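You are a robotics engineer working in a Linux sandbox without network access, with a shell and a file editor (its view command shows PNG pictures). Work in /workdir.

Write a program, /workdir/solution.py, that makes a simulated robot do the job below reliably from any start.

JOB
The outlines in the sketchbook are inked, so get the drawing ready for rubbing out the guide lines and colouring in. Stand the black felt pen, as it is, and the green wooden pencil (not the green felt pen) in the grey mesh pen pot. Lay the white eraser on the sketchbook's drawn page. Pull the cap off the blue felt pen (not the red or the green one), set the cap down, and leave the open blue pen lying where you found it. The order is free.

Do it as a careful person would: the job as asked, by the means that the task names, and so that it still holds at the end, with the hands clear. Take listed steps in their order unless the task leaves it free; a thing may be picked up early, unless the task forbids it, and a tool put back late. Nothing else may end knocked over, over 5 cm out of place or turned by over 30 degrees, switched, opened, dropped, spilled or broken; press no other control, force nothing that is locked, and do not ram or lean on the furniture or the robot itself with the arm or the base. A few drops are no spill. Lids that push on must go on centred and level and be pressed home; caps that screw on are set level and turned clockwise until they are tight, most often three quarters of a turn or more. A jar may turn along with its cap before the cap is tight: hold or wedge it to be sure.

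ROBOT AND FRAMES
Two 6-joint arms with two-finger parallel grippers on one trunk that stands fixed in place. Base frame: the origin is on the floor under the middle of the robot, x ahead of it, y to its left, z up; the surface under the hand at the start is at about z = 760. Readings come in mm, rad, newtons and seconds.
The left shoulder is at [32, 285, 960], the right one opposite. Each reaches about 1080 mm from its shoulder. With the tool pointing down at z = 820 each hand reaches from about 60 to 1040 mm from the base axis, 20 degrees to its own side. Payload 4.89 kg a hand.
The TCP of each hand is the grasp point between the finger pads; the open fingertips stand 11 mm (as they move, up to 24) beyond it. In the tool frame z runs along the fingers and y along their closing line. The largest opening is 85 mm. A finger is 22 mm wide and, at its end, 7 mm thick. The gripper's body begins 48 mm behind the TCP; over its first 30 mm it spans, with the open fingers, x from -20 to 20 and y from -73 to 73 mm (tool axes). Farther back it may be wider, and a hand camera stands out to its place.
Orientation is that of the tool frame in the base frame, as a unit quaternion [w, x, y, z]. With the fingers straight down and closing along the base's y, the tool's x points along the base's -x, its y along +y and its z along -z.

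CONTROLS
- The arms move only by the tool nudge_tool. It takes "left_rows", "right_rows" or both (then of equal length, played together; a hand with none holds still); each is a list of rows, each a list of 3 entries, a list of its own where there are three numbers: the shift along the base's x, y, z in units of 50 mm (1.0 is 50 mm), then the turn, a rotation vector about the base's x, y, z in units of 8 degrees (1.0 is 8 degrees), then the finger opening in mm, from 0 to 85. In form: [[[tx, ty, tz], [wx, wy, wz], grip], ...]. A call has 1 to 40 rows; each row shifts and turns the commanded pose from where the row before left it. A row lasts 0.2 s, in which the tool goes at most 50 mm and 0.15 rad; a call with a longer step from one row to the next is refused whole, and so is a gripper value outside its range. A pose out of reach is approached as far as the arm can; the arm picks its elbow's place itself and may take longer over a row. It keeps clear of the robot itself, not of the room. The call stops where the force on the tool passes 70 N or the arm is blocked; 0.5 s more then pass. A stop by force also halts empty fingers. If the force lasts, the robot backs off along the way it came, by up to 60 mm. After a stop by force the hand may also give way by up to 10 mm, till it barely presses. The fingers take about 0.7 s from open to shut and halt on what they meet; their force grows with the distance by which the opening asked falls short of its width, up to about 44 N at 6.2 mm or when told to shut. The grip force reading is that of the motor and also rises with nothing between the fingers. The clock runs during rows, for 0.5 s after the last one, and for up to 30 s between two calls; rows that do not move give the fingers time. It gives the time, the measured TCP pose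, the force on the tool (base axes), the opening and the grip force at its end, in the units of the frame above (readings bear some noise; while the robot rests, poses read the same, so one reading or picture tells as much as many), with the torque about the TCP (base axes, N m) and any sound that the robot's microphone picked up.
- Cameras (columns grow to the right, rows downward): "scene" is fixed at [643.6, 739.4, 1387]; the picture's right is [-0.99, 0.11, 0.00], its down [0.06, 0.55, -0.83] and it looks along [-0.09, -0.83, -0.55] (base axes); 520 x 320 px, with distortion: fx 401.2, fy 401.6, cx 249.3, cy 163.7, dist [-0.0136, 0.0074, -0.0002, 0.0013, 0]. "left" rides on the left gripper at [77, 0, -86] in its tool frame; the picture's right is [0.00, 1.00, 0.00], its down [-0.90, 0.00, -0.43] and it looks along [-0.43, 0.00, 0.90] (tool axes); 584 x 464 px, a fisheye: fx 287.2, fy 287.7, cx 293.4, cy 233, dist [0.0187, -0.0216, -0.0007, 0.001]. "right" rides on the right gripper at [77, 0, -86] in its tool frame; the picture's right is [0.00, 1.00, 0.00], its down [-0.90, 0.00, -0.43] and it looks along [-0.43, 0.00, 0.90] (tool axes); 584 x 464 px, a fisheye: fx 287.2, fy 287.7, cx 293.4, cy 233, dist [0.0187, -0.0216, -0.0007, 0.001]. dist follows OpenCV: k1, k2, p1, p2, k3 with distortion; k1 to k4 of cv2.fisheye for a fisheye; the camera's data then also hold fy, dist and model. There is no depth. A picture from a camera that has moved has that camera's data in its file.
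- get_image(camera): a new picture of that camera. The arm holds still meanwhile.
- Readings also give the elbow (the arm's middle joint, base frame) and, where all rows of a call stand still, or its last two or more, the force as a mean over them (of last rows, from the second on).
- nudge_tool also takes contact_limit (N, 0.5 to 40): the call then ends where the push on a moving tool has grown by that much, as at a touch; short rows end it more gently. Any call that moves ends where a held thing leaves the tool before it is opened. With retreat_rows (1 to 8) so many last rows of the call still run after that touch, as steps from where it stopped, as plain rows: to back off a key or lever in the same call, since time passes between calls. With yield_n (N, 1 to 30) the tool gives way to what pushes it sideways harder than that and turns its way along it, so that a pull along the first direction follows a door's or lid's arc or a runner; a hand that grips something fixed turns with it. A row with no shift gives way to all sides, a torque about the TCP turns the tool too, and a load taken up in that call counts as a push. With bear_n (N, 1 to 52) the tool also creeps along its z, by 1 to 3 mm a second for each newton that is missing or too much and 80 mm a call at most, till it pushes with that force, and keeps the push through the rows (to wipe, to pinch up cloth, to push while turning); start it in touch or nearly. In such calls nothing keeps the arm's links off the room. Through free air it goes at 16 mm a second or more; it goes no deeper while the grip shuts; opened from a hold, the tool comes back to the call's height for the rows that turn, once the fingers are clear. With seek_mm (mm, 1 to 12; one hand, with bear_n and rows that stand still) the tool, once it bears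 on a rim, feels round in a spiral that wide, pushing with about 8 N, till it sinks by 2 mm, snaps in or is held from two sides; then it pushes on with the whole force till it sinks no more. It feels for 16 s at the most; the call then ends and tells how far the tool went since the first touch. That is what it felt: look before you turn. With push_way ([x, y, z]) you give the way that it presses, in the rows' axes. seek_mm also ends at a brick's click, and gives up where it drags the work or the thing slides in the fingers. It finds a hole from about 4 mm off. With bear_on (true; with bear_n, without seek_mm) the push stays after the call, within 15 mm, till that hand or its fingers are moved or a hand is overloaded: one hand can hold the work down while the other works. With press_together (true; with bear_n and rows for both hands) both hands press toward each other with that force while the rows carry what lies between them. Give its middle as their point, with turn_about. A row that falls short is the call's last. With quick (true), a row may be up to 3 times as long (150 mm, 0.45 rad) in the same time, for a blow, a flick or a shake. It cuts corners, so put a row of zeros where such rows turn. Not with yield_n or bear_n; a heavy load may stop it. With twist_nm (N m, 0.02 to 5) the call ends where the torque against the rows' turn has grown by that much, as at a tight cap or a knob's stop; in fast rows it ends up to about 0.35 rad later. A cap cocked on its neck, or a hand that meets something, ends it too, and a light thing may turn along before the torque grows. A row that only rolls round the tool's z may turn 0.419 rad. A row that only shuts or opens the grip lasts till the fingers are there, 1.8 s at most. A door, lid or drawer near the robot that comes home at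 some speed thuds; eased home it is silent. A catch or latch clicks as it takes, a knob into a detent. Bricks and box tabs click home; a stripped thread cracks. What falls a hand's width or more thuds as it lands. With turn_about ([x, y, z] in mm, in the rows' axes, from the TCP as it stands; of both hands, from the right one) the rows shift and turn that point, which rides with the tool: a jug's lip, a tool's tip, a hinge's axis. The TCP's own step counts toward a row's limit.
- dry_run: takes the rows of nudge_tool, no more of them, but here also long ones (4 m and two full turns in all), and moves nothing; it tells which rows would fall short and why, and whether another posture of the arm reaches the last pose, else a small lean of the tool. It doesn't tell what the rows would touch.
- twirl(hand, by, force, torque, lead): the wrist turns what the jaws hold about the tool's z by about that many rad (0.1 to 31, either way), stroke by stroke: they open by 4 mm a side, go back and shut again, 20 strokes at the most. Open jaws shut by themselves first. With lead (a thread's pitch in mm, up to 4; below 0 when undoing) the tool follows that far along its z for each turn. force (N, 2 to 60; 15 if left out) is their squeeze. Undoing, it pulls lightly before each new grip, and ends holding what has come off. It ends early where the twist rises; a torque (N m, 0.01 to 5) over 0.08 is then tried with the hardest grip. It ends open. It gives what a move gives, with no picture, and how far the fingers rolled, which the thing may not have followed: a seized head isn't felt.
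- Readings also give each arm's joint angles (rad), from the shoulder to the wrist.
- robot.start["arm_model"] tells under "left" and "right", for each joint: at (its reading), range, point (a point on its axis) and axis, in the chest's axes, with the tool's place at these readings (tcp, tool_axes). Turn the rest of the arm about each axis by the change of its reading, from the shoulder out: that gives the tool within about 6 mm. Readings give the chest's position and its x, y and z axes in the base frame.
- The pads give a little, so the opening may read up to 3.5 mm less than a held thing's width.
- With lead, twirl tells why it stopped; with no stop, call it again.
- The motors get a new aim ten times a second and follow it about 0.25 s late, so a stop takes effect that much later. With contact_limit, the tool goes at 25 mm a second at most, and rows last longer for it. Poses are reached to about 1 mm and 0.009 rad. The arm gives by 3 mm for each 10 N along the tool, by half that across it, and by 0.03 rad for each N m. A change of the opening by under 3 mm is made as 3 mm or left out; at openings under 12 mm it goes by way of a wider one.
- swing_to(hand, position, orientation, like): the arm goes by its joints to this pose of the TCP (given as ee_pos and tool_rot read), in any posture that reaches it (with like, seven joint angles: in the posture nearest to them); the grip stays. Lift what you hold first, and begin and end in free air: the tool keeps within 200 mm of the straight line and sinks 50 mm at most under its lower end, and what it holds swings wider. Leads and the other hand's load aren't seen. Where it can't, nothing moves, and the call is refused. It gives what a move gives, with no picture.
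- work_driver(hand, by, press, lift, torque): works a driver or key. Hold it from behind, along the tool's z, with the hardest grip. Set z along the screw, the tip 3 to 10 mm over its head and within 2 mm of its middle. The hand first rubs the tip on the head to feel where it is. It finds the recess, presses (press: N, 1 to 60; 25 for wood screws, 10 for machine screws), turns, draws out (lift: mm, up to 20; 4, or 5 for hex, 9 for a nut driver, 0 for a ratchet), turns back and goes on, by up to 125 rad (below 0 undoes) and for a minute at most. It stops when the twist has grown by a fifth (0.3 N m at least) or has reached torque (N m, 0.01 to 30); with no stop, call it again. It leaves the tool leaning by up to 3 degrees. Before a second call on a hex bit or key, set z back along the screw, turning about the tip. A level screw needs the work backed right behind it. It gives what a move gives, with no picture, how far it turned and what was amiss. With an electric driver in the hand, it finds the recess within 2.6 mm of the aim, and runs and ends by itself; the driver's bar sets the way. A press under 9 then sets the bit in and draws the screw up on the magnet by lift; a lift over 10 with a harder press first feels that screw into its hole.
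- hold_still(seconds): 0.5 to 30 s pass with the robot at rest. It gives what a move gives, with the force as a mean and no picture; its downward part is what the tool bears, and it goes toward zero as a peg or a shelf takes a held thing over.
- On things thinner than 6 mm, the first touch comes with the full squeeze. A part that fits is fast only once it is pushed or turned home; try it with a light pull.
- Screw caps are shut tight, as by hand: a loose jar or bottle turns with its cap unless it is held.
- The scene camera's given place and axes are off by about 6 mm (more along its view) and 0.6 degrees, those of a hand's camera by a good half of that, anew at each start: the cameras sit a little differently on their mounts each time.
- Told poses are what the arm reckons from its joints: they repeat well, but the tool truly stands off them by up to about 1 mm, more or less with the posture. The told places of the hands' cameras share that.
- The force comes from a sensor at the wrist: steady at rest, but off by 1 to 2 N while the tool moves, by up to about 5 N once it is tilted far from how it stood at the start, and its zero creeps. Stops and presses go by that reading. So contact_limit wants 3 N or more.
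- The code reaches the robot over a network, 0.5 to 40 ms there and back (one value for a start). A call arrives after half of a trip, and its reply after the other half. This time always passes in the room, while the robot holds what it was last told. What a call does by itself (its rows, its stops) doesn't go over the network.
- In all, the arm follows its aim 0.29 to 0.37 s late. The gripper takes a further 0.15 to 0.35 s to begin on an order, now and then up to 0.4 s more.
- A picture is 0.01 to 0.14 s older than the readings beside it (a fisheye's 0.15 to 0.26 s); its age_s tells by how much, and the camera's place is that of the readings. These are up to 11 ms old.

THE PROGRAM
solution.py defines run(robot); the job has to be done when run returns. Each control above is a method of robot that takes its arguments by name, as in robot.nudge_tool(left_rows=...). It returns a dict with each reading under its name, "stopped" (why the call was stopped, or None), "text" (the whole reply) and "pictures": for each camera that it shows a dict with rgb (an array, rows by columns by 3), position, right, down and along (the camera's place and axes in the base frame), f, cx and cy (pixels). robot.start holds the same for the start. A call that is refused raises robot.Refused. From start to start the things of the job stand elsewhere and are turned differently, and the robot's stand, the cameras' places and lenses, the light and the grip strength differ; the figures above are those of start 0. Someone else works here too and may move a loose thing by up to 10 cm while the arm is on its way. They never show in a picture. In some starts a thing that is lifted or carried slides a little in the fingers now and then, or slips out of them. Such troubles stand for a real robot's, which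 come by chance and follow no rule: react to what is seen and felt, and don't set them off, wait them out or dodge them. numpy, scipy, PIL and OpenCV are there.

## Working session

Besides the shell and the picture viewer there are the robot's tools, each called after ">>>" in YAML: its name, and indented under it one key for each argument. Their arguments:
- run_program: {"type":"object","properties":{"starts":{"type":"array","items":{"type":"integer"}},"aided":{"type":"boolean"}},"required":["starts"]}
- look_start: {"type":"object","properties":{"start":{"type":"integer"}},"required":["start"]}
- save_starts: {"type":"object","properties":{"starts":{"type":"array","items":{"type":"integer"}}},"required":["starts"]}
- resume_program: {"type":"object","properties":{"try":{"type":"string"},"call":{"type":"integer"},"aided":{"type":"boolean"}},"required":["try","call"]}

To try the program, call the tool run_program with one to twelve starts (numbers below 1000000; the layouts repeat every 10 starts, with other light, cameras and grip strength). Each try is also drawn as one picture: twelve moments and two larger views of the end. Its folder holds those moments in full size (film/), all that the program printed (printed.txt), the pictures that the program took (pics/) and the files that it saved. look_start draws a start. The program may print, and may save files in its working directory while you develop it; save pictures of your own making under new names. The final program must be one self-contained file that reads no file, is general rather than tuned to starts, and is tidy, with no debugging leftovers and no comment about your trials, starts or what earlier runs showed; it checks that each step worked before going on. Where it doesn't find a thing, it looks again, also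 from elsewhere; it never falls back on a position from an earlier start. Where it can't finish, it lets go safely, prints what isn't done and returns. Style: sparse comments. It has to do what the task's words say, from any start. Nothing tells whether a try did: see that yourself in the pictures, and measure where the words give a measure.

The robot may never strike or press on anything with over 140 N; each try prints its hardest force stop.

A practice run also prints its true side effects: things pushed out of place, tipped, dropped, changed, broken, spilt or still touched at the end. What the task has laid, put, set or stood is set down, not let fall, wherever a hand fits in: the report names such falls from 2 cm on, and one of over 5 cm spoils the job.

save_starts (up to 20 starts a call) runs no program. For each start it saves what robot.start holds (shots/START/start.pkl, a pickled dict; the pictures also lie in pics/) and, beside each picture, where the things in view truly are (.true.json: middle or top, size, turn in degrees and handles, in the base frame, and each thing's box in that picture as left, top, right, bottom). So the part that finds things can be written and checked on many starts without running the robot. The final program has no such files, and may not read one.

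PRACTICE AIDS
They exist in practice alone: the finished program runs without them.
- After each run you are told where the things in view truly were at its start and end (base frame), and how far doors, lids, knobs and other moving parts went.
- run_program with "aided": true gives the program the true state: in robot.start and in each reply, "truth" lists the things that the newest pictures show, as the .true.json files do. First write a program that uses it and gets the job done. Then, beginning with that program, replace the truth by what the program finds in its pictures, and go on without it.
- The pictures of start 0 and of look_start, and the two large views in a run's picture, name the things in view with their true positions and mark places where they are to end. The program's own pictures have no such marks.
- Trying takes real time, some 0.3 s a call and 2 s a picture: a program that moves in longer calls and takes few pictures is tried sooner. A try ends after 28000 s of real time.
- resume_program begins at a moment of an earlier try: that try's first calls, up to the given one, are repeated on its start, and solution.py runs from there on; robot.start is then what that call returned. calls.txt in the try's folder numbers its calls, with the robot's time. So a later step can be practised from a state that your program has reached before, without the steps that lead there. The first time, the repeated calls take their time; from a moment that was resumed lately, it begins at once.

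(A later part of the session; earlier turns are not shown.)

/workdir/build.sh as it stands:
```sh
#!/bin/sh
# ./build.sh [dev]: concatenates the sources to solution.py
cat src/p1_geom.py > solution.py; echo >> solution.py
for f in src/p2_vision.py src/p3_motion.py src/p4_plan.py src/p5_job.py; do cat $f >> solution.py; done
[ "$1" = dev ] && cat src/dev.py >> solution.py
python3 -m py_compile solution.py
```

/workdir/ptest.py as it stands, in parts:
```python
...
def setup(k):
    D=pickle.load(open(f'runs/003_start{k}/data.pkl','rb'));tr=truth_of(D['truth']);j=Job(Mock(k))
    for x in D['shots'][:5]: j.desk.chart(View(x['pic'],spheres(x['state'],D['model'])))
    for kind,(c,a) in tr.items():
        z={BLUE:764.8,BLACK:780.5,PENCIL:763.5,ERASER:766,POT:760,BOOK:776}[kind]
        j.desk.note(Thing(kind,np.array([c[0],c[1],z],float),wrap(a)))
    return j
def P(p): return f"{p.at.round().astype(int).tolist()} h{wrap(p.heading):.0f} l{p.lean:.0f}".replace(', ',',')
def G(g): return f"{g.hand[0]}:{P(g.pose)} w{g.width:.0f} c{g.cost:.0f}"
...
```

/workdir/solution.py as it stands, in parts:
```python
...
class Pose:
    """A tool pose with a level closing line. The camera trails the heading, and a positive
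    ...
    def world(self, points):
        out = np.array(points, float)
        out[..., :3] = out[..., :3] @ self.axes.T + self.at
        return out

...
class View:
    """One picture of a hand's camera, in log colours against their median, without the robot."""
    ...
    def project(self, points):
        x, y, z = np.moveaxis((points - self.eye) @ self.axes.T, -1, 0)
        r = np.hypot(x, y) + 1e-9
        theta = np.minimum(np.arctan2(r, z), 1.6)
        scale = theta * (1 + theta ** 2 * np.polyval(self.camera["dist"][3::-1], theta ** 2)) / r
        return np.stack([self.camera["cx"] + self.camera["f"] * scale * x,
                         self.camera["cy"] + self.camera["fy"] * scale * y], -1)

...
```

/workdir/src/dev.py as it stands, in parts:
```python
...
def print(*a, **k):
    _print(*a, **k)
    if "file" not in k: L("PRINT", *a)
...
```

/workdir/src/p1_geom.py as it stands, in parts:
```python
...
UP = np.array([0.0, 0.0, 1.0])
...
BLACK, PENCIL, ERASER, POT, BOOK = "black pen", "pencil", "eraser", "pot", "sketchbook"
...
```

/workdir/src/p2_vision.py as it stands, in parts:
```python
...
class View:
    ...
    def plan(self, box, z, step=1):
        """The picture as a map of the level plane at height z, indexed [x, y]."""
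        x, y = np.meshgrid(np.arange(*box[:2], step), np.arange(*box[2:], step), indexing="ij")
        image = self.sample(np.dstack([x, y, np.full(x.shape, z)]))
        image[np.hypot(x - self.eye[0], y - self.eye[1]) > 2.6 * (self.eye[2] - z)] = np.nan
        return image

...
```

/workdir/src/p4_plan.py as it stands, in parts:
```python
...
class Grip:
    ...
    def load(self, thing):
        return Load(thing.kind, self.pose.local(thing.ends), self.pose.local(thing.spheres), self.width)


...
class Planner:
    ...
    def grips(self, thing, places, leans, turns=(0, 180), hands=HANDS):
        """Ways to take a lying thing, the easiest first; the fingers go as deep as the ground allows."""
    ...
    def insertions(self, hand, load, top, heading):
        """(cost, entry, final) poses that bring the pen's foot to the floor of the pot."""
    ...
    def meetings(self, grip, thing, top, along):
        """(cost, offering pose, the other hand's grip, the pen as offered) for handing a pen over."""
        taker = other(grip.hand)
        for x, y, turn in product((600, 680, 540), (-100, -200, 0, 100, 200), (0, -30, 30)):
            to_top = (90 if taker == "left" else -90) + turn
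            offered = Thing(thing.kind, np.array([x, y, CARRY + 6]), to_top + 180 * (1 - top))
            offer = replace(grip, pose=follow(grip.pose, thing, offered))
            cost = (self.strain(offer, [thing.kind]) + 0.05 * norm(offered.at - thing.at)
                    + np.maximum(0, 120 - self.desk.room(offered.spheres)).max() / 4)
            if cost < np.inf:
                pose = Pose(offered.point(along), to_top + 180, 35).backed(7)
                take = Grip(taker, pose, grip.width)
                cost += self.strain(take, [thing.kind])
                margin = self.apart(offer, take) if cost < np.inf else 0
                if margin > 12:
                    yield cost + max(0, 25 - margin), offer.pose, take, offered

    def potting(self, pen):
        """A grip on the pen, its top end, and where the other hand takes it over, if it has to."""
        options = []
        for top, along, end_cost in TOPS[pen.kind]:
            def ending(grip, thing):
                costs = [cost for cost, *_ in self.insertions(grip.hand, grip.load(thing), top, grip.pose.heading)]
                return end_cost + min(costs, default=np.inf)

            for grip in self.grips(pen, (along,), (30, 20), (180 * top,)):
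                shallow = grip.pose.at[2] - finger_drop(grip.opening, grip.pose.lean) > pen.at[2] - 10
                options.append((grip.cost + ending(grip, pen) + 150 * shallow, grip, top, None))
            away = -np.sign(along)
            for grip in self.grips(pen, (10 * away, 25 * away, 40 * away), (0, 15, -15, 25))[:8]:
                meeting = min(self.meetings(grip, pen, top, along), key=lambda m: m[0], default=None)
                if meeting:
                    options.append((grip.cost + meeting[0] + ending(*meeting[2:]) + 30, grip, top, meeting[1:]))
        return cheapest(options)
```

View /workdir/runs/004_start6/film.png

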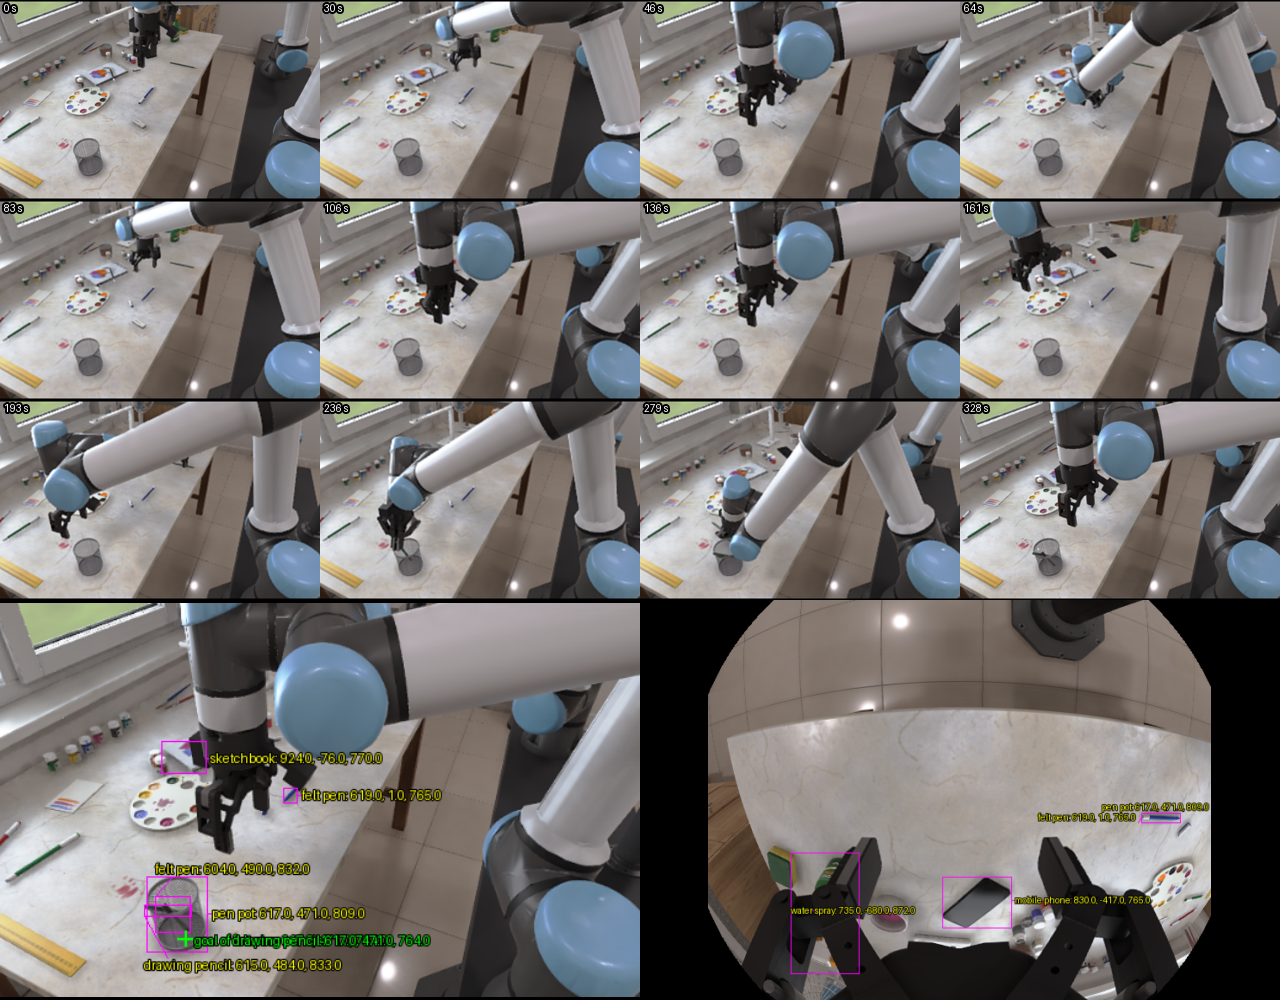

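```bash
cd /workdir; cut -c1-190 runs/004_start6/log.txt | sed -n 12,125p | grep -v 'move<travel<go<look'
```

```text
     blue pen [930.2 -46.  780.8] a50.0 s0.31 painted page [ 8.2 22. ]
     black pen [829.5 -88.8 780.5] a-115.8 s0.35 
     black pen [866.2 -61.5 780.5] a-48.2 s0.85 
     black pen [874.5 -65.  780.5] a-46.8 s0.76 
     black pen [860.5  -1.5 780.5] a70.5 s0.35 
     black pen [869.8 -62.  780.5] a-47.5 s0.88 felt pen [ 1.8 -3. ]
#12 t30 l play<move<travel<go n10 at[634.9,-7.6,905.7] F[-0.2,0.4,0.6] w85.2/85.2  
#13 VIEW 5 l look<inspect<locate<pull_cap [634.9,-7.6,905.7] h-37.2 l0.0
     blue pen [621.    1.  764.8] a90.0 s0.96 felt pen [0. 0.]
#14 t32 r play<grip<take<pull_cap n3 at[479.6,-450.5,1039.8] F[0.9,0.4,-0.1] w85.2/31.5  
#15 t36 l play<move<park<go n16 at[479.5,449.7,1040.6] F[0.0,-0.6,0.1] w85.2/31.5  
#16 t40 r play<move<travel<go n16 at[621.4,-29.4,816.3] F[0.0,-0.4,-0.4] w85.2/31.5  
#17 VIEW 6 r take<pull_cap<uncap<run [621.4,-29.4,816.3] h89.8 l15.1
     blue pen [622.8   6.  764.8] a87.0 s0.79 felt pen [1.8 5. ]
#18 t41 r play<move<take<pull_cap n4 at[621.2,-24.1,816.4] F[-0.2,-0.2,-0.5] w85.2/31.5  
#19 t45 r play<feel<reach_down<take n15 at[621.7,-23.8,785.7] F[0.3,-0.4,0.5] w85.2/31.5 stopped in row 15 (right hand): the force on the tool changed by as much as was asked; the commanded 
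#20 t46 r play<move<reach_down<take n4 at[620.7,-24.1,786.7] F[0.3,-0.2,-1.0] w85.2/31.5  
#21 t48 r play<grip<close_on<take n3 at[620.7,-24.1,786.7] F[0.2,-0.1,-0.7] w85.2/8.7  
#22 t50 l play<grip<pull_cap<uncap n3 at[479.6,449.6,1040.7] F[-0.5,-0.3,-0.2] w34.8/8.7  
#23 t54 l play<move<travel<pull_cap n17 at[626.7,72.9,817.3] F[-0.5,0.7,0.4] w34.8/8.7  
#24 t57 l play<feel<reach_down<pull_cap n15 at[626.8,72.6,785.2] F[-0.5,0.4,1.2] w34.8/8.7 stopped in row 15 (left hand): the force on the tool changed by as much as was asked; the commanded
#25 t59 l play<move<reach_down<pull_cap n4 at[626.3,73.6,787.3] F[0.0,0.9,-0.5] w34.8/8.7  
#26 t61 l play<grip<close_on<pull_cap n3 at[625.9,73.6,787.2] F[-2.1,1.8,0.0] w15.3/8.7  
#27 t64 l play<move<pull_cap<uncap n12 at[627.9,116.0,787.4] F[-0.1,0.5,-0.3] w15.3/8.7  
#28 t67 l play<move<travel<go n13 at[653.0,115.6,800.8] F[-0.1,1.5,0.6] w15.3/8.7  
#29 t70 l play<feel<lower<put_aside n12 at[653.5,114.9,787.1] F[-0.2,0.6,0.7] w15.3/8.7 stopped in row 9 (left hand): the force on the tool changed by as much as was asked; the commanded pos
#30 t71 l play<grip<let_go<put_aside n3 at[653.4,114.8,787.1] F[0.4,1.1,0.3] w20.7/8.7  
#31 t73 l play<move<let_go<put_aside n8 at[653.2,114.7,818.9] F[0.1,1.2,0.1] w20.7/8.7  
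#32 t74 r play<grip<let_go<pull_cap n3 at[620.7,-24.1,786.8] F[0.5,-0.8,-0.1] w20.7/17.7  
#33 t77 r play<move<let_go<pull_cap n8 at[620.4,-24.4,818.8] F[0.0,-0.1,-0.8] w20.7/17.7  
#34 t81 r play<move<park<go n16 at[479.9,-449.9,1040.2] F[0.7,0.3,0.1] w20.7/17.7  
#35 t83 l play<move<travel<go n8 at[635.4,-4.2,904.6] F[0.1,1.0,0.2] w84.9/17.7  
#36 VIEW 7 l look<inspect<locate<uncap [635.4,-4.2,904.6] h-36.4 l-0.2
     open blue pen [618.8  -1.  764.5] a87.0 s0.97 felt pen [-0.2 -2. ]
#37 t87 l play<move<travel<go n15 at[634.9,473.2,950.2] F[0.4,0.5,0.4] w84.9/17.7  
#38 VIEW 8 l look<inspect<locate<stand [634.9,473.2,950.2] h5.4 l-0.1
     pot [620. 470. 760.] a0.0 s0.79 pen pot [ 3. -1.]
#39 t91 r play<move<travel<go n16 at[840.4,-75.0,917.2] F[-0.2,0.1,0.3] w84.9/84.9  
#40 VIEW 9 r look<inspect<locate<stand [840.4,-75.0,917.2] h23.9 l19.8
     black pen [875.2 -53.2 764.5] a-49.2 s0.88 felt pen [7.2 5.8]
     black pen [868.2 -61.2 780.5] a-49.2 s0.86 felt pen [ 0.2 -2.2]
#41 t94 l play<grip<take<stand n3 at[634.9,473.2,950.1] F[0.0,-0.1,0.4] w31.2/84.9  
#42 t98 r play<move<park<go n16 at[479.8,-450.3,1039.9] F[0.2,-0.2,0.4] w31.2/84.9  
#43 t102 l play<move<travel<go n17 at[828.8,-15.6,823.4] F[0.0,1.4,0.5] w31.2/84.9  
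#44 VIEW 10 l take<stand<run [828.8,-15.6,823.4] h-49.2 l20.1
     black pen [880.  -73.2 780.5] a131.8 s0.71 felt pen [ 12.  -14.2]
PRINT standing the black pen in the pot: the black pen is no longer where it was
#45 t106 l play<move<park<go n19 at[480.2,450.2,1039.5] F[0.6,0.0,-0.1] w31.2/84.9  
#46 t110 r play<move<travel<go n17 at[876.5,-88.1,960.4] F[0.0,0.1,1.0] w31.2/84.9  
#47 VIEW 11 r look<inspect<locate<lay_eraser [876.5,-88.1,960.4] h21.8 l19.9
     sketchbook [923.4 -71.5 776. ] a68.5 s0.87 painted page [ 1.4 -3.5]
#48 t113 l play<move<travel<go n11 at[578.3,207.9,906.0] F[-0.1,0.2,0.6] w85.2/84.9  
#49 VIEW 12 l look<inspect<locate<lay_eraser [578.3,207.9,906.0] h-22.1 l0.0
     eraser [561.9 213.8 766. ] a162.5 s0.99 eraser [ 0.9 -1.2]
     pot [621.  478.5 760. ] a0.0 s0.32 eraser [ 60.  263.5]
#50 t116 r play<grip<take<shift n3 at[876.3,-88.1,960.6] F[0.7,0.5,0.1] w85.2/44.1  
#51 t118 l play<move<park<go n11 at[480.4,450.5,1039.8] F[0.1,0.3,0.6] w85.2/44.1  
#52 t122 r play<move<travel<go n15 at[562.0,213.9,816.0] F[0.3,1.0,0.3] w85.2/44.1  
#53 VIEW 13 r take<shift<lay_eraser<run [562.0,213.9,816.0] h-17.5 l14.9
     eraser [559.2 214.8 766. ] a163.2 s0.59 eraser [-1.8 -0.2]
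#54 t124 r play<move<take<shift n4 at[558.6,214.5,815.0] F[0.5,1.3,0.9] w85.2/44.1  
#55 t127 r play<feel<reach_down<take n15 at[558.5,214.5,784.5] F[0.8,0.2,1.6] w85.2/44.1 stopped in row 15 (right hand): the force on the tool changed by as much as was asked; the commanded 
#56 t128 r play<move<reach_down<take n4 at[559.6,215.0,787.2] F[0.9,0.7,0.3] w85.2/44.1  
#57 t130 r play<grip<close_on<take n3 at[559.6,215.0,787.1] F[0.7,0.8,0.1] w85.2/21.9  
#58 t136 r play<move<travel<go n26 at[938.7,-77.7,813.0] F[0.3,0.5,0.4] w85.2/21.9  
#59 t138 r play<feel<lower<shift n12 at[938.8,-77.3,805.6] F[0.6,0.2,1.2] w85.2/21.9 stopped in row 7 (right hand): the force on the tool changed by as much as was asked; the commanded pose 
#60 t140 r play<grip<let_go<shift n3 at[938.8,-77.3,805.5] F[0.3,0.2,0.4] w85.2/30.0  
#61 t142 r play<move<let_go<shift n8 at[938.7,-77.4,837.4] F[0.3,1.0,0.4] w85.2/30.0  
#62 t144 r play<move<travel<go n7 at[877.7,-90.1,960.5] F[0.5,0.0,0.2] w85.2/84.9  
#63 VIEW 14 r look<inspect<locate<lay_eraser [877.7,-90.1,960.5] h22.2 l20.0
     sketchbook [924.8 -63.8 776. ] a69.0 s0.39 painted page [2.8 4.2]
#64 t146 r play<move<travel<go n8 at[876.1,-60.4,959.9] F[0.8,0.8,0.8] w85.2/84.9  
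#65 VIEW 15 r look<inspect<locate<lay_eraser [876.1,-60.4,959.9] h-13.1 l20.0
     sketchbook [922.2 -69.5 776. ] a69.0 s0.54 painted page [ 0.2 -1.5]
#66 t150 r play<move<travel<go n13 at[896.7,-112.1,960.7] F[-0.7,0.4,-0.2] w85.2/84.9  
#67 VIEW 16 r look<inspect<locate<lay_eraser [896.7,-112.1,960.7] h56.9 l20.1
     sketchbook [902.6 -15.6 776. ] a12.5 s0.34 felt pen [34.6 43.4]
#68 t153 r play<move<travel<go n12 at[659.9,-330.6,1059.5] F[1.2,0.3,-0.1] w85.2/84.9  
#69 VIEW 17 r look<survey<guesses<locate [659.9,-330.6,1059.5] h0.1 l0.1
#70 t155 r play<move<travel<go n9 at[659.9,-109.8,1060.2] F[0.3,-0.4,0.1] w85.2/84.9  
#71 VIEW 18 r look<survey<guesses<locate [659.9,-109.8,1060.2] h0.1 l0.1
#72 t158 l play<move<travel<go n8 at[660.6,399.6,1060.0] F[-0.5,0.6,0.3] w85.2/84.9  
#73 VIEW 19 l look<survey<guesses<locate [660.6,399.6,1060.0] h0.2 l-0.1
#74 t161 r play<move<park<go n13 at[480.6,-449.5,1040.5] F[1.1,0.0,0.2] w85.2/84.9  
#75 t164 l play<move<travel<go n10 at[659.4,130.6,1060.1] F[0.1,0.6,0.7] w85.2/84.9  
#76 VIEW 20 l look<survey<guesses<locate [659.4,130.6,1060.1] h-0.3 l0.1
#77 t166 l play<move<travel<go n9 at[859.7,39.9,1028.9] F[0.5,1.3,0.3] w85.2/84.9  
#78 VIEW 21 l look<survey<guesses<locate [859.7,39.9,1028.9] h-24.8 l10.0
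#79 t171 l play<move<park<go n17 at[480.6,449.2,1041.2] F[0.6,0.1,0.1] w85.2/84.9  
#80 t175 r play<move<travel<go n16 at[877.0,-88.2,960.1] F[-0.3,0.1,0.5] w85.2/84.9  
#81 VIEW 22 r look<inspect<locate<lay_eraser [877.0,-88.2,960.1] h21.7 l20.1
     sketchbook [923.7 -68.7 776. ] a69.2 s0.56 painted page [ 1.7 -0.7]
#82 t177 r play<move<travel<go n5 at[909.0,-89.4,919.4] F[0.6,0.5,0.6] w85.2/84.9  
#83 VIEW 23 r look<inspect<locate<lay_eraser [909.0,-89.4,919.4] h21.7 l20.2
     eraser [951.4 -73.9 766. ] a-171.2 s0.77 eraser [11.4  3.1]
     eraser [940.2 -77.9 782. ] a-171.2 s0.99 eraser [ 0.2 -0.9]
#84 t179 l play<move<travel<go n8 at[637.8,471.6,950.0] F[-0.1,0.1,1.2] w85.2/84.9  
#85 VIEW 24 l look<inspect<locate<stand [637.8,471.6,950.0] h5.0 l0.0
     pot [619.2 470.  760. ] a0.0 s0.79 pen pot [ 2.2 -1. ]
#86 t183 r play<move<travel<go n14 at[572.0,-348.5,902.8] F[1.4,-0.2,0.2] w85.2/84.9  
#87 VIEW 25 r look<inspect<locate<stand [572.0,-348.5,902.8] h7.8 l-0.1
     pencil [ 554.5 -351.   763.5] a-180.0 s0.96 drawing pencil [-0.5 -1. ]
#88 t186 r play<grip<take<stand n3 at[572.2,-348.3,902.8] F[1.2,-0.5,0.3] w85.2/28.8  
#89 t188 r play<move<travel<go n6 at[544.5,-351.1,815.4] F[0.5,0.2,1.3] w85.2/28.8  
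#90 VIEW 26 r take<stand<run [544.5,-351.1,815.4] h0.1 l-0.0
     pencil [ 555.5 -351.   763.5] a-180.0 s0.72 drawing pencil [ 0.5 -1. ]
#91 t190 r play<move<take<stand n4 at[545.3,-350.7,814.7] F[0.8,-0.5,0.4] w85.2/28.8  
#92 t193 r play<feel<reach_down<take n15 at[545.7,-350.8,783.9] F[0.8,-0.2,1.2] w85.2/28.8 stopped in row 15 (right hand): the force on the tool changed by as much as was asked; the commande
#93 t195 r play<move<reach_down<take n4 at[545.7,-350.9,785.0] F[0.3,-0.3,0.5] w85.2/28.8  
#94 t197 r play<grip<close_on<take n3 at[545.7,-350.9,785.0] F[0.6,-0.8,0.4] w85.2/8.1  
#95 t199 l play<grip<hand_over<stand n3 at[637.6,471.7,950.0] F[0.5,0.1,0.7] w28.8/8.1  
#96 t203 r play<move<travel<hand_over n18 at[600.2,-210.6,819.0] F[0.0,-0.2,0.4] w28.8/7.2  
#97 t207 l play<move<travel<hand_over n18 at[600.1,-127.1,836.1] F[-0.1,2.2,0.5] w28.8/7.2  
#98 t210 l play<feel<hand_over<stand n8 at[601.3,-125.9,803.9] F[0.2,1.7,0.7] w28.8/7.2  
```

```bash
cd /workdir; cut -c1-150 runs/004_start6/log.txt | sed -n '126,$p' | grep -v 'move<travel<go' | sed 's/stopped in row/STOP/; s/(.* hand): the force on the tool.*//; s/play<//'; cat > vshow.py <<'E'
import pickle,sys,cv2,numpy as np,glob
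run=glob.glob(f'runs/{sys.argv[1]}*')[0];V=pickle.load(open(run+'/views.pkl','rb'));cols=int(sys.argv[2]);sc=float(sys.argv[3]);T=[]
for i in map(int,sys.argv[4:]):
    t=cv2.resize(V[i]['pic']['rgb'][:,:,::-1],None,fx=sc,fy=sc,interpolation=cv2.INTER_AREA);cv2.putText(t,str(i),(3,14),0,.5,(0,255,255));T.append(t)
while len(T)%cols:T.append(0*T[0])
cv2.imwrite('tmp/m.png',np.vstack([np.hstack(T[i:i+cols]) for i in range(0,len(T),cols)]))
E
```

```text
#99 t211 l grip<close_on<hand_over n3 at[600.9,-126.0,803.9] F[-1.9,1.7,0.3] w6.9/7.2  
#100 t213 r grip<hand_over<stand n3 at[600.5,-210.6,819.2] F[0.6,0.4,-0.1] w6.9/28.8  
#101 t215 r move<hand_over<stand n7 at[600.3,-210.8,851.2] F[0.6,-0.3,0.4] w6.9/28.8  
#102 t219 r move<park<hand_over n16 at[480.8,-449.7,1040.3] F[0.8,0.8,0.4] w6.9/28.8  
#104 VIEW 27 l look<insert<stand [522.0,434.0,1037.0] h-75.2 l-35.1
     held pencil true drawing pencil err(tool) [-3.3 -1.1 -1.7] tilt 160 expected 20.0
     pot [619.2 472.5 760. ] a0.0 s0.55 pen pot [2.2 1.5]
#105 t228 l move<travel<insert n8 at[606.3,520.4,1027.7] F[0.6,-1.5,0.5] w6.9/28.8  
#106 VIEW 28 l insert<stand<run [606.3,520.4,1027.7] h-74.7 l-35.2
     held pencil true drawing pencil err(tool) [-3.2 -0.1  0.3] tilt 161 expected 20.0
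#107 t236 l feel<insert<stand n35 at[609.7,504.3,919.0] F[0.8,0.0,2.4] w6.9/28.8 STOP 34 
#108 VIEW 29 l insert<stand<run [609.7,504.3,919.0] h-75.1 l-34.8
     held pencil true drawing pencil err(tool) [-3.5 -0.3  1.9] tilt 161 expected 20.0
#109 t237 l grip<insert<stand n3 at[609.7,504.3,919.0] F[1.0,-1.2,1.5] w30.0/28.8  
#110 t239 l move<insert<stand n9 at[618.6,470.4,967.4] F[0.9,-0.8,0.9] w30.0/28.8  
#112 VIEW 30 l look<inspect<locate<stand [634.5,463.9,949.8] h-29.4 l0.0
     pot [618.2 469.2 760. ] a0.0 s0.79 pen pot [ 1.2 -1.8]
#114 VIEW 31 l look<inspect<locate<stand [632.6,460.4,949.6] h-30.1 l0.3
     pot [618.8 469.  760. ] a0.0 s0.79 pen pot [ 1.8 -2. ]
#116 VIEW 32 r look<inspect<locate<stand [839.0,-73.3,918.0] h24.0 l20.0
     black pen [875.2 -53.8 764.5] a-49.0 s0.83 felt pen [7.2 5.2]
     black pen [868.2 -62.  780.5] a-49.5 s0.87 felt pen [ 0.2 -3. ]
#117 t251 l grip<take<stand n3 at[632.4,460.5,949.6] F[-0.2,0.1,0.1] w31.5/85.2  
#118 t255 r move<park<go n16 at[480.0,-451.1,1039.7] F[0.9,0.9,0.2] w31.5/85.2  
#120 VIEW 33 l take<stand<run [829.7,-16.5,823.9] h-49.4 l20.1
     black pen [871.5 -64.2 780.5] a-47.8 s0.56 felt pen [ 3.5 -5.2]
#121 t261 l move<take<stand n4 at[830.6,-19.7,823.4] F[0.5,1.1,0.2] w31.5/85.2  
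#122 t264 l feel<reach_down<take n15 at[830.4,-19.7,787.2] F[-0.2,0.9,0.5] w31.5/85.2  
#123 t266 l grip<close_on<take n3 at[830.4,-19.7,787.2] F[0.1,1.2,0.9] w8.7/85.2  
#125 VIEW 34 l look<insert<stand [719.1,430.2,1016.2] h-60.1 l-58.5
     held black pen true felt pen err(tool) [ 4.6 -0.1 -3.9] tilt 167 expected 11.0
     pot [556.8 499.5 760. ] a0.0 s0.19 drawing pencil [-57.2  15.5]
PRINT standing the black pen in the pot: the pot is no longer where it was
#127 t279 l feel<lower<put_aside n13 at[690.4,369.4,786.9] F[0.5,1.0,1.3] w8.7/85.2 STOP 3 
#128 t280 l grip<let_go<put_aside n3 at[690.4,369.5,786.9] F[0.6,0.3,1.1] w17.1/85.2  
#129 t283 l move<let_go<put_aside n8 at[690.8,369.7,818.3] F[0.5,0.5,0.4] w17.1/85.2  
#131 VIEW 35 l look<inspect<locate<stand [633.5,460.0,949.4] h-29.9 l0.5
     pot [618.2 469.2 760. ] a0.0 s0.78 pen pot [ 1.2 -1.8]
#133 VIEW 36 l look<inspect<locate<stand [765.8,352.4,904.1] h-5.7 l-0.4
     black pen [740.5 353.8 764.5] a-15.2 s0.97 felt pen [ 0.5 -1.2]
     pot [616.8 473.5 760. ] a0.0 s0.43 pen pot [-0.2  2.5]
#134 t291 l grip<take<stand n3 at[765.6,352.6,904.2] F[0.1,0.2,0.5] w30.9/85.2  
#136 VIEW 37 l take<stand<run [682.2,369.7,817.7] h-15.3 l19.8
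     black pen [745.  352.2 764.5] a-15.0 s0.61 felt pen [ 5.  -2.8]
#137 t295 l move<take<stand n4 at[687.2,367.6,816.8] F[0.1,0.3,0.9] w30.9/85.2  
#138 t298 l feel<reach_down<take n15 at[687.6,367.8,786.0] F[0.5,1.0,1.5] w30.9/85.2 STOP 15 
#139 t300 l move<reach_down<take n4 at[686.8,367.5,787.2] F[0.6,0.7,0.4] w30.9/85.2  
#140 t301 l grip<close_on<take n3 at[686.8,367.6,787.5] F[0.6,0.7,0.7] w9.3/85.2  
#142 VIEW 38 l look<insert<stand [543.5,370.2,1019.1] h-90.0 l-58.1
     held black pen true felt pen err(tool) [ 5.8  0.5 -0.4] tilt 168 expected 12.0
     pot [619. 475. 760.] a0.0 s0.58 pen pot [2. 4.]
#143 t310 l move<travel<insert n9 at[603.2,481.6,1009.2] F[1.5,-1.4,2.2] w9.3/85.2  
#144 VIEW 39 l insert<stand<run [603.2,481.6,1009.2] h-90.1 l-58.2
     held black pen true felt pen err(tool) [ 5.4  0.8 -0.9] tilt 168 expected 12.0
#145 t318 l feel<insert<stand n35 at[603.0,471.7,892.1] F[1.8,-1.1,3.8] w9.3/85.2 STOP 35 
#146 VIEW 40 l insert<stand<run [603.0,471.7,892.1] h-90.0 l-57.6
     held black pen true felt pen err(tool) [ 5.3  0.  -1.4] tilt 168 expected 12.0
#147 t319 l grip<insert<stand n3 at[603.0,471.7,892.0] F[1.8,-1.7,2.6] w29.7/85.2  
#148 t322 l move<insert<stand n9 at[603.5,421.4,923.9] F[1.8,-0.7,2.4] w29.7/85.2  
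#150 VIEW 41 l look<inspect<locate<stand [634.5,466.6,950.3] h-29.4 l0.2
     pot [618.8 468.8 760. ] a0.0 s0.83 pen pot [ 1.8 -2.2]
#151 t328 l move<park<run n8 at[480.2,449.7,1040.0] F[0.2,0.1,-0.1] w85.2/85.2  
PRINT Done.
cpu 27.708788274
```

```bash
cd /workdir; python3 vshow.py 004 4 0.8 6 10 13 14 27 28 29 30 34 39 40 41
```

```text
(no output)
```

View /workdir/tmp/m.png

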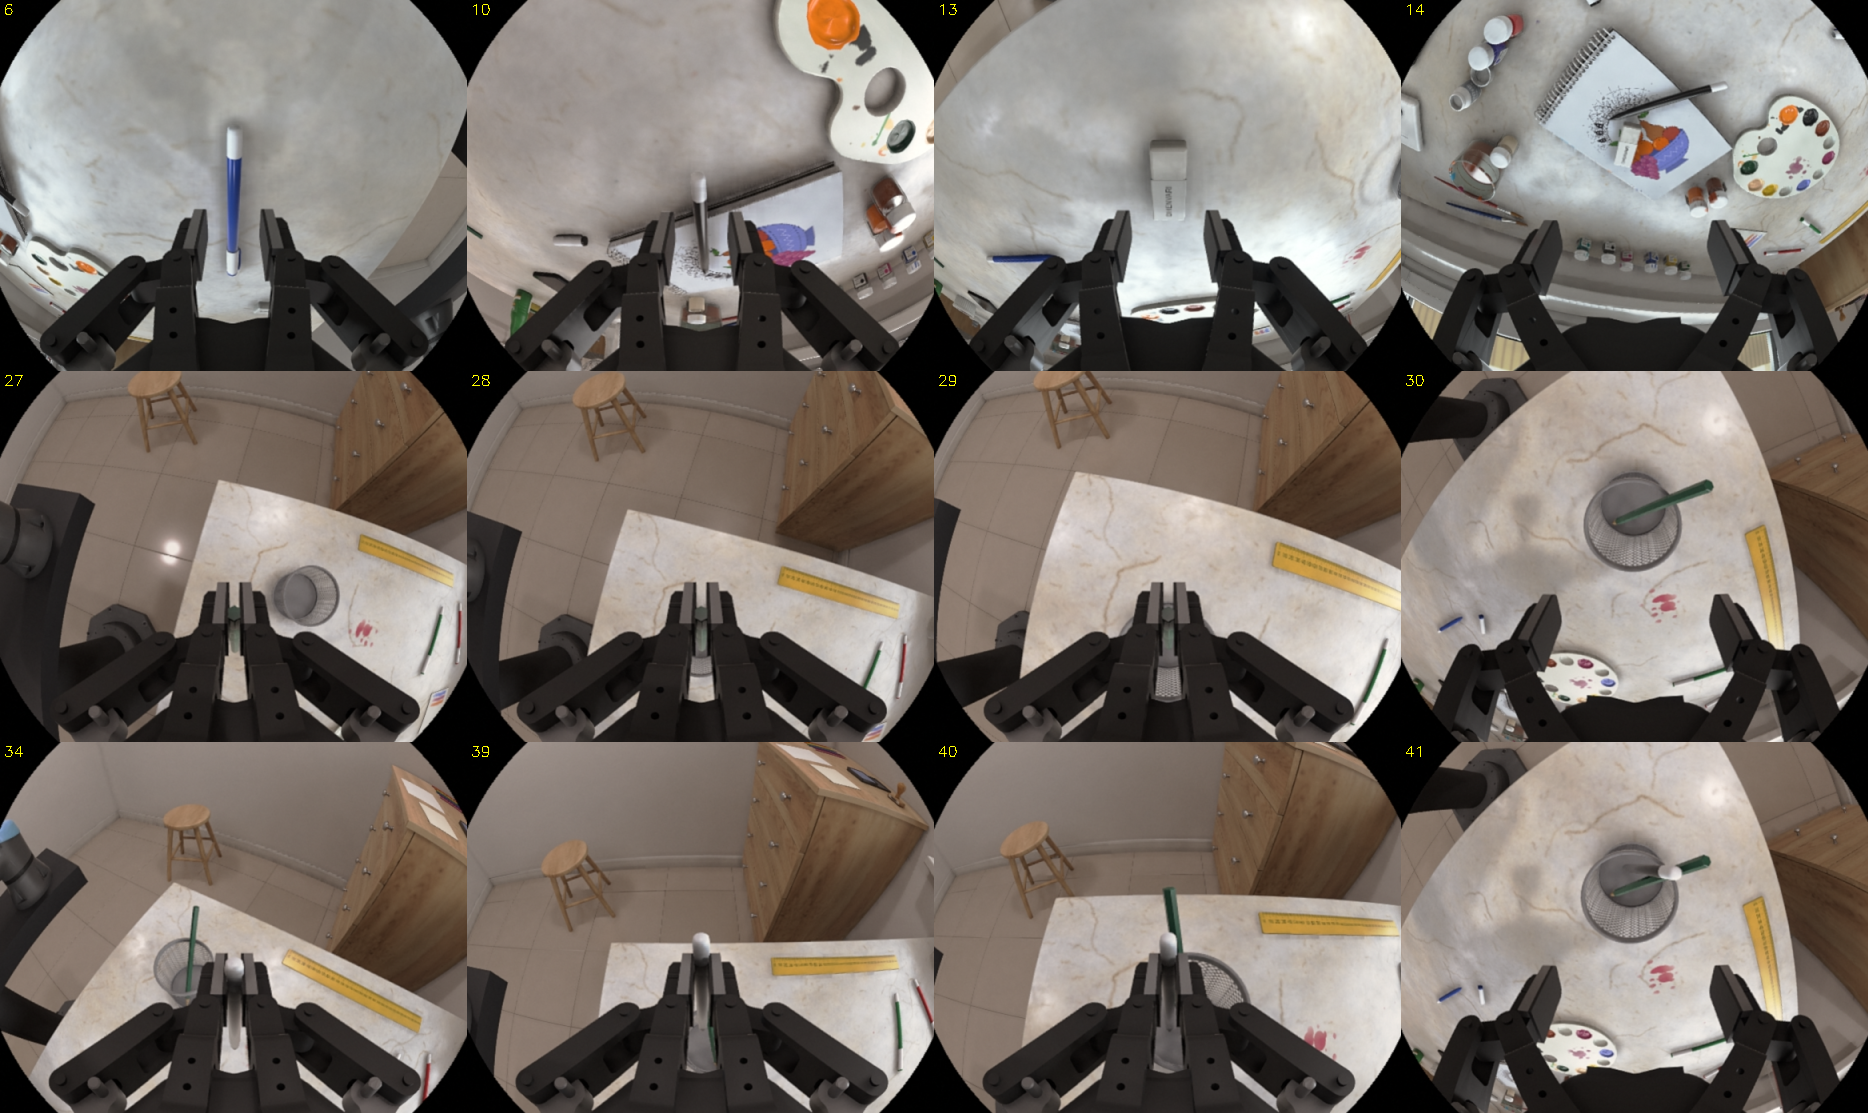

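```bash
cd /workdir; export PYTHONPATH=$PYTHONPATH:/workdir
sed -i 's/^TOPS = .*/TOPS = {BLACK: [(1, 41.0, 0), (0, -60.0, 300)], PENCIL: [(1, 53.0, 0), (0, -70.0, 300)]}/; s/(10 \* away, 25 \* away, 40 \* away), (0, 15, -15, 25))\[:8\]/(25 * away, 40 * away, 58 * away), (0, 15, -15, 25, -25, 35))[:14]/; s/pose = Pose(offered.point(along), to_top + 180, 35).backed(7)/pose = Pose(offered.point(along), to_top + 180, 40).backed(9)/' src/p4_plan.py; ./build.sh; python3 ptest.py 0 1 2 3 4 5 6 7 8 9 | grep -v 'cap\|eraser'
```

```text
== 0 pot [625. 204.]
  black pen l:[827,-65,792] h-47 l20 w9 c12 0 None -> [620,209,895] h-45 l-58 [2.4s]
  pencil r:[595,-400,785] h0 l-15 w7 c17 1 ('[620,-235,821] h-60 l-15', 'l:[571,-149,807] h-60 l40 w7 c0') -> [619,185,906] h120 l-38 [5.5s]
== 1 pot [664. 430.]
  black pen l:[827,-65,792] h-47 l30 w9 c17 0 None -> [659,435,895] h-45 l-48 [2.8s]
  pencil r:[595,-400,785] h0 l-15 w7 c17 1 ('[620,-235,821] h-60 l-15', 'l:[571,-149,807] h-60 l40 w7 c0') -> [658,411,906] h120 l-38 [5.9s]
== 2 pot [652. 204.]
  black pen l:[877,-15,792] h-47 l20 w9 c12 0 None -> [649,210,895] h-60 l-58 [1.9s]
  pencil r:[645,-350,785] h0 l-15 w7 c17 1 ('[700,-235,821] h-60 l-15', 'l:[651,-149,807] h-60 l40 w7 c0') -> [641,187,906] h105 l-38 [6.1s]
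== 3 pot [848. 423.]
  black pen l:[877,-15,792] h-47 l30 w9 c33 0 None -> [846,429,895] h-75 l-48 [2.2s]
  pencil r:[645,-350,785] h0 l-15 w7 c17 1 ('[700,-235,821] h-60 l-15', 'l:[651,-149,807] h-60 l40 w7 c0') -> [833,410,906] h90 l-38 [5.6s]
== 4 pot [619. 275.]
  black pen l:[877,35,792] h-47 l30 w9 c17 0 None -> [614,280,895] h-45 l-48 [1.9s]
  pencil r:[645,-300,785] h0 l-15 w7 c17 1 ('[680,-240,821] h-90 l-15', 'l:[680,-141,807] h-90 l40 w7 c0') -> [613,256,906] h120 l-38 [5.3s]
== 5 pot [818. 474.]
  black pen l:[877,35,792] h-47 l30 w9 c17 0 None -> [815,480,895] h-60 l-48 [2.0s]
  pencil r:[645,-300,785] h0 l-15 w7 c17 1 ('[600,-240,821] h-90 l-15', 'l:[600,-141,807] h-90 l40 w7 c0') -> [807,457,906] h105 l-38 [4.8s]
== 6 pot [617. 471.]
  black pen l:[827,-15,792] h-47 l20 w9 c12 0 None -> [612,476,895] h-45 l-58 [2.6s]
  pencil r:[595,-350,785] h0 l-15 w7 c17 1 ('[620,-235,821] h-60 l-15', 'l:[571,-149,807] h-60 l40 w7 c0') -> [611,452,906] h120 l-38 [4.9s]
== 7 pot [730. 505.]
  black pen l:[927,35,792] h-47 l20 w9 c12 0 None -> [725,510,895] h-45 l-58 [1.1s]
  pencil r:[695,-300,785] h0 l-15 w7 c17 1 ('[680,-240,821] h-90 l-15', 'l:[680,-141,807] h-90 l40 w7 c0') -> [724,486,906] h120 l-38 [5.4s]
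== 8 pot [661. 543.]
  black pen l:[877,-15,792] h-47 l20 w9 c12 0 None -> [656,548,895] h-45 l-58 [2.1s]
  pencil r:[645,-350,785] h0 l-15 w7 c17 1 ('[700,-235,821] h-60 l-15', 'l:[651,-149,807] h-60 l40 w7 c0') -> [655,524,906] h120 l-38 [5.7s]
== 9 pot [718. 476.]
  black pen l:[877,-65,792] h-47 l20 w9 c24 0 None -> [713,481,895] h-45 l-58 [2.8s]
  pencil r:[645,-400,785] h0 l-15 w7 c17 1 ('[680,-240,821] h-90 l-15', 'l:[680,-141,807] h-90 l40 w7 c0') -> [712,457,906] h120 l-38 [6.7s]
```

```bash
cd /workdir; export PYTHONPATH=$PYTHONPATH:/workdir; cat > tmp/d.py <<'E'
from ptest import *
for k in (0,4,7,9):
    j=setup(k);pen=j.desk.things[BLACK]
    gs=j.plan.grips(pen,(-25,-40,-58),(0,15,-15,25,-25,35),hands=['right'])
    print(k,len(gs))
    for g in gs[:4]:
        m=min(j.plan.meetings(g,pen,1,41),key=lambda m:m[0],default=None)
        ins=m and sorted(j.plan.insertions('left',m[2].load(m[3]),1,-90),key=lambda i:i[0])[:1]
        print('  ',G(g),m and (round(m[0]),P(m[1]),G(m[2])),ins and (ins[0][0],P(ins[0][2])))
E
python3 tmp/d.py
```

```text
0 34
   r:[851,-91,799] h-47 l0 w9 c4 (49, '[612,-122,818] h120 l0', 'l:[577,-59,807] h-60 l40 w9 c0') []
   r:[851,-91,799] h133 l0 w9 c7 None None
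   r:[851,-91,801] h-47 l-15 w9 c11 None None
   r:[851,-91,801] h-47 l15 w9 c11 (50, '[612,-122,820] h120 l15', 'l:[577,-59,807] h-60 l40 w9 c0') []
4 1
   r:[878,33,791] h-47 l35 w9 c52 (59, '[651,-50,811] h60 l35', 'l:[703,41,807] h-120 l40 w9 c0') []
7 0
9 21
   r:[901,-91,801] h-47 l15 w9 c11 (49, '[668,-122,820] h60 l15', 'l:[703,-59,807] h-120 l40 w9 c0') []
   r:[901,-91,799] h-47 l0 w9 c14 (48, '[668,-122,818] h60 l0', 'l:[703,-59,807] h-120 l40 w9 c0') []
   r:[901,-91,801] h133 l-15 w9 c14 None None
   r:[901,-91,801] h-47 l25 w9 c16 (54, '[668,-122,821] h60 l25', 'l:[703,-59,807] h-120 l40 w9 c0') []
```

```bash
cd /workdir; export PYTHONPATH=$PYTHONPATH:/workdir; cat > tmp/inhand.py <<'E'
from solution import *
import pickle,sys,glob
T=[]
for r in sys.argv[1:]:
  for f in glob.glob(f'runs/{r}*/views.pkl'):
    for i,x in enumerate(pickle.load(open(f,'rb'))):
        if not x['load']: continue
        v=View(x['pic']);p=Pose(*x['pose']);im=x['pic']['rgb'][225:425,253:333,::-1];im=(255*(im/255.)**.7).astype(np.uint8);im=cv2.resize(im,None,fx=2.5,fy=2.5,interpolation=cv2.INTER_CUBIC)
        for e in v.project(p.world(x['load'][1])): y=int((e[1]-225+.5)*2.5);cv2.line(im,(20,y),(50,y),(0,0,255))
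        cv2.putText(im,f"{f.split('/')[1][:3]}.{f.split('/')[1][9:]} {i} {x['load'][0][:6]}",(3,14),0,.5,(0,255,255));T.append(im)
T=T[:18]
while len(T)%9:T.append(0*T[0])
cv2.imwrite('tmp/m.png',np.vstack([np.hstack(T[i:i+9]) for i in range(0,len(T),9)]))
E
python3 tmp/inhand.py 004
```

```text
(no output)
```

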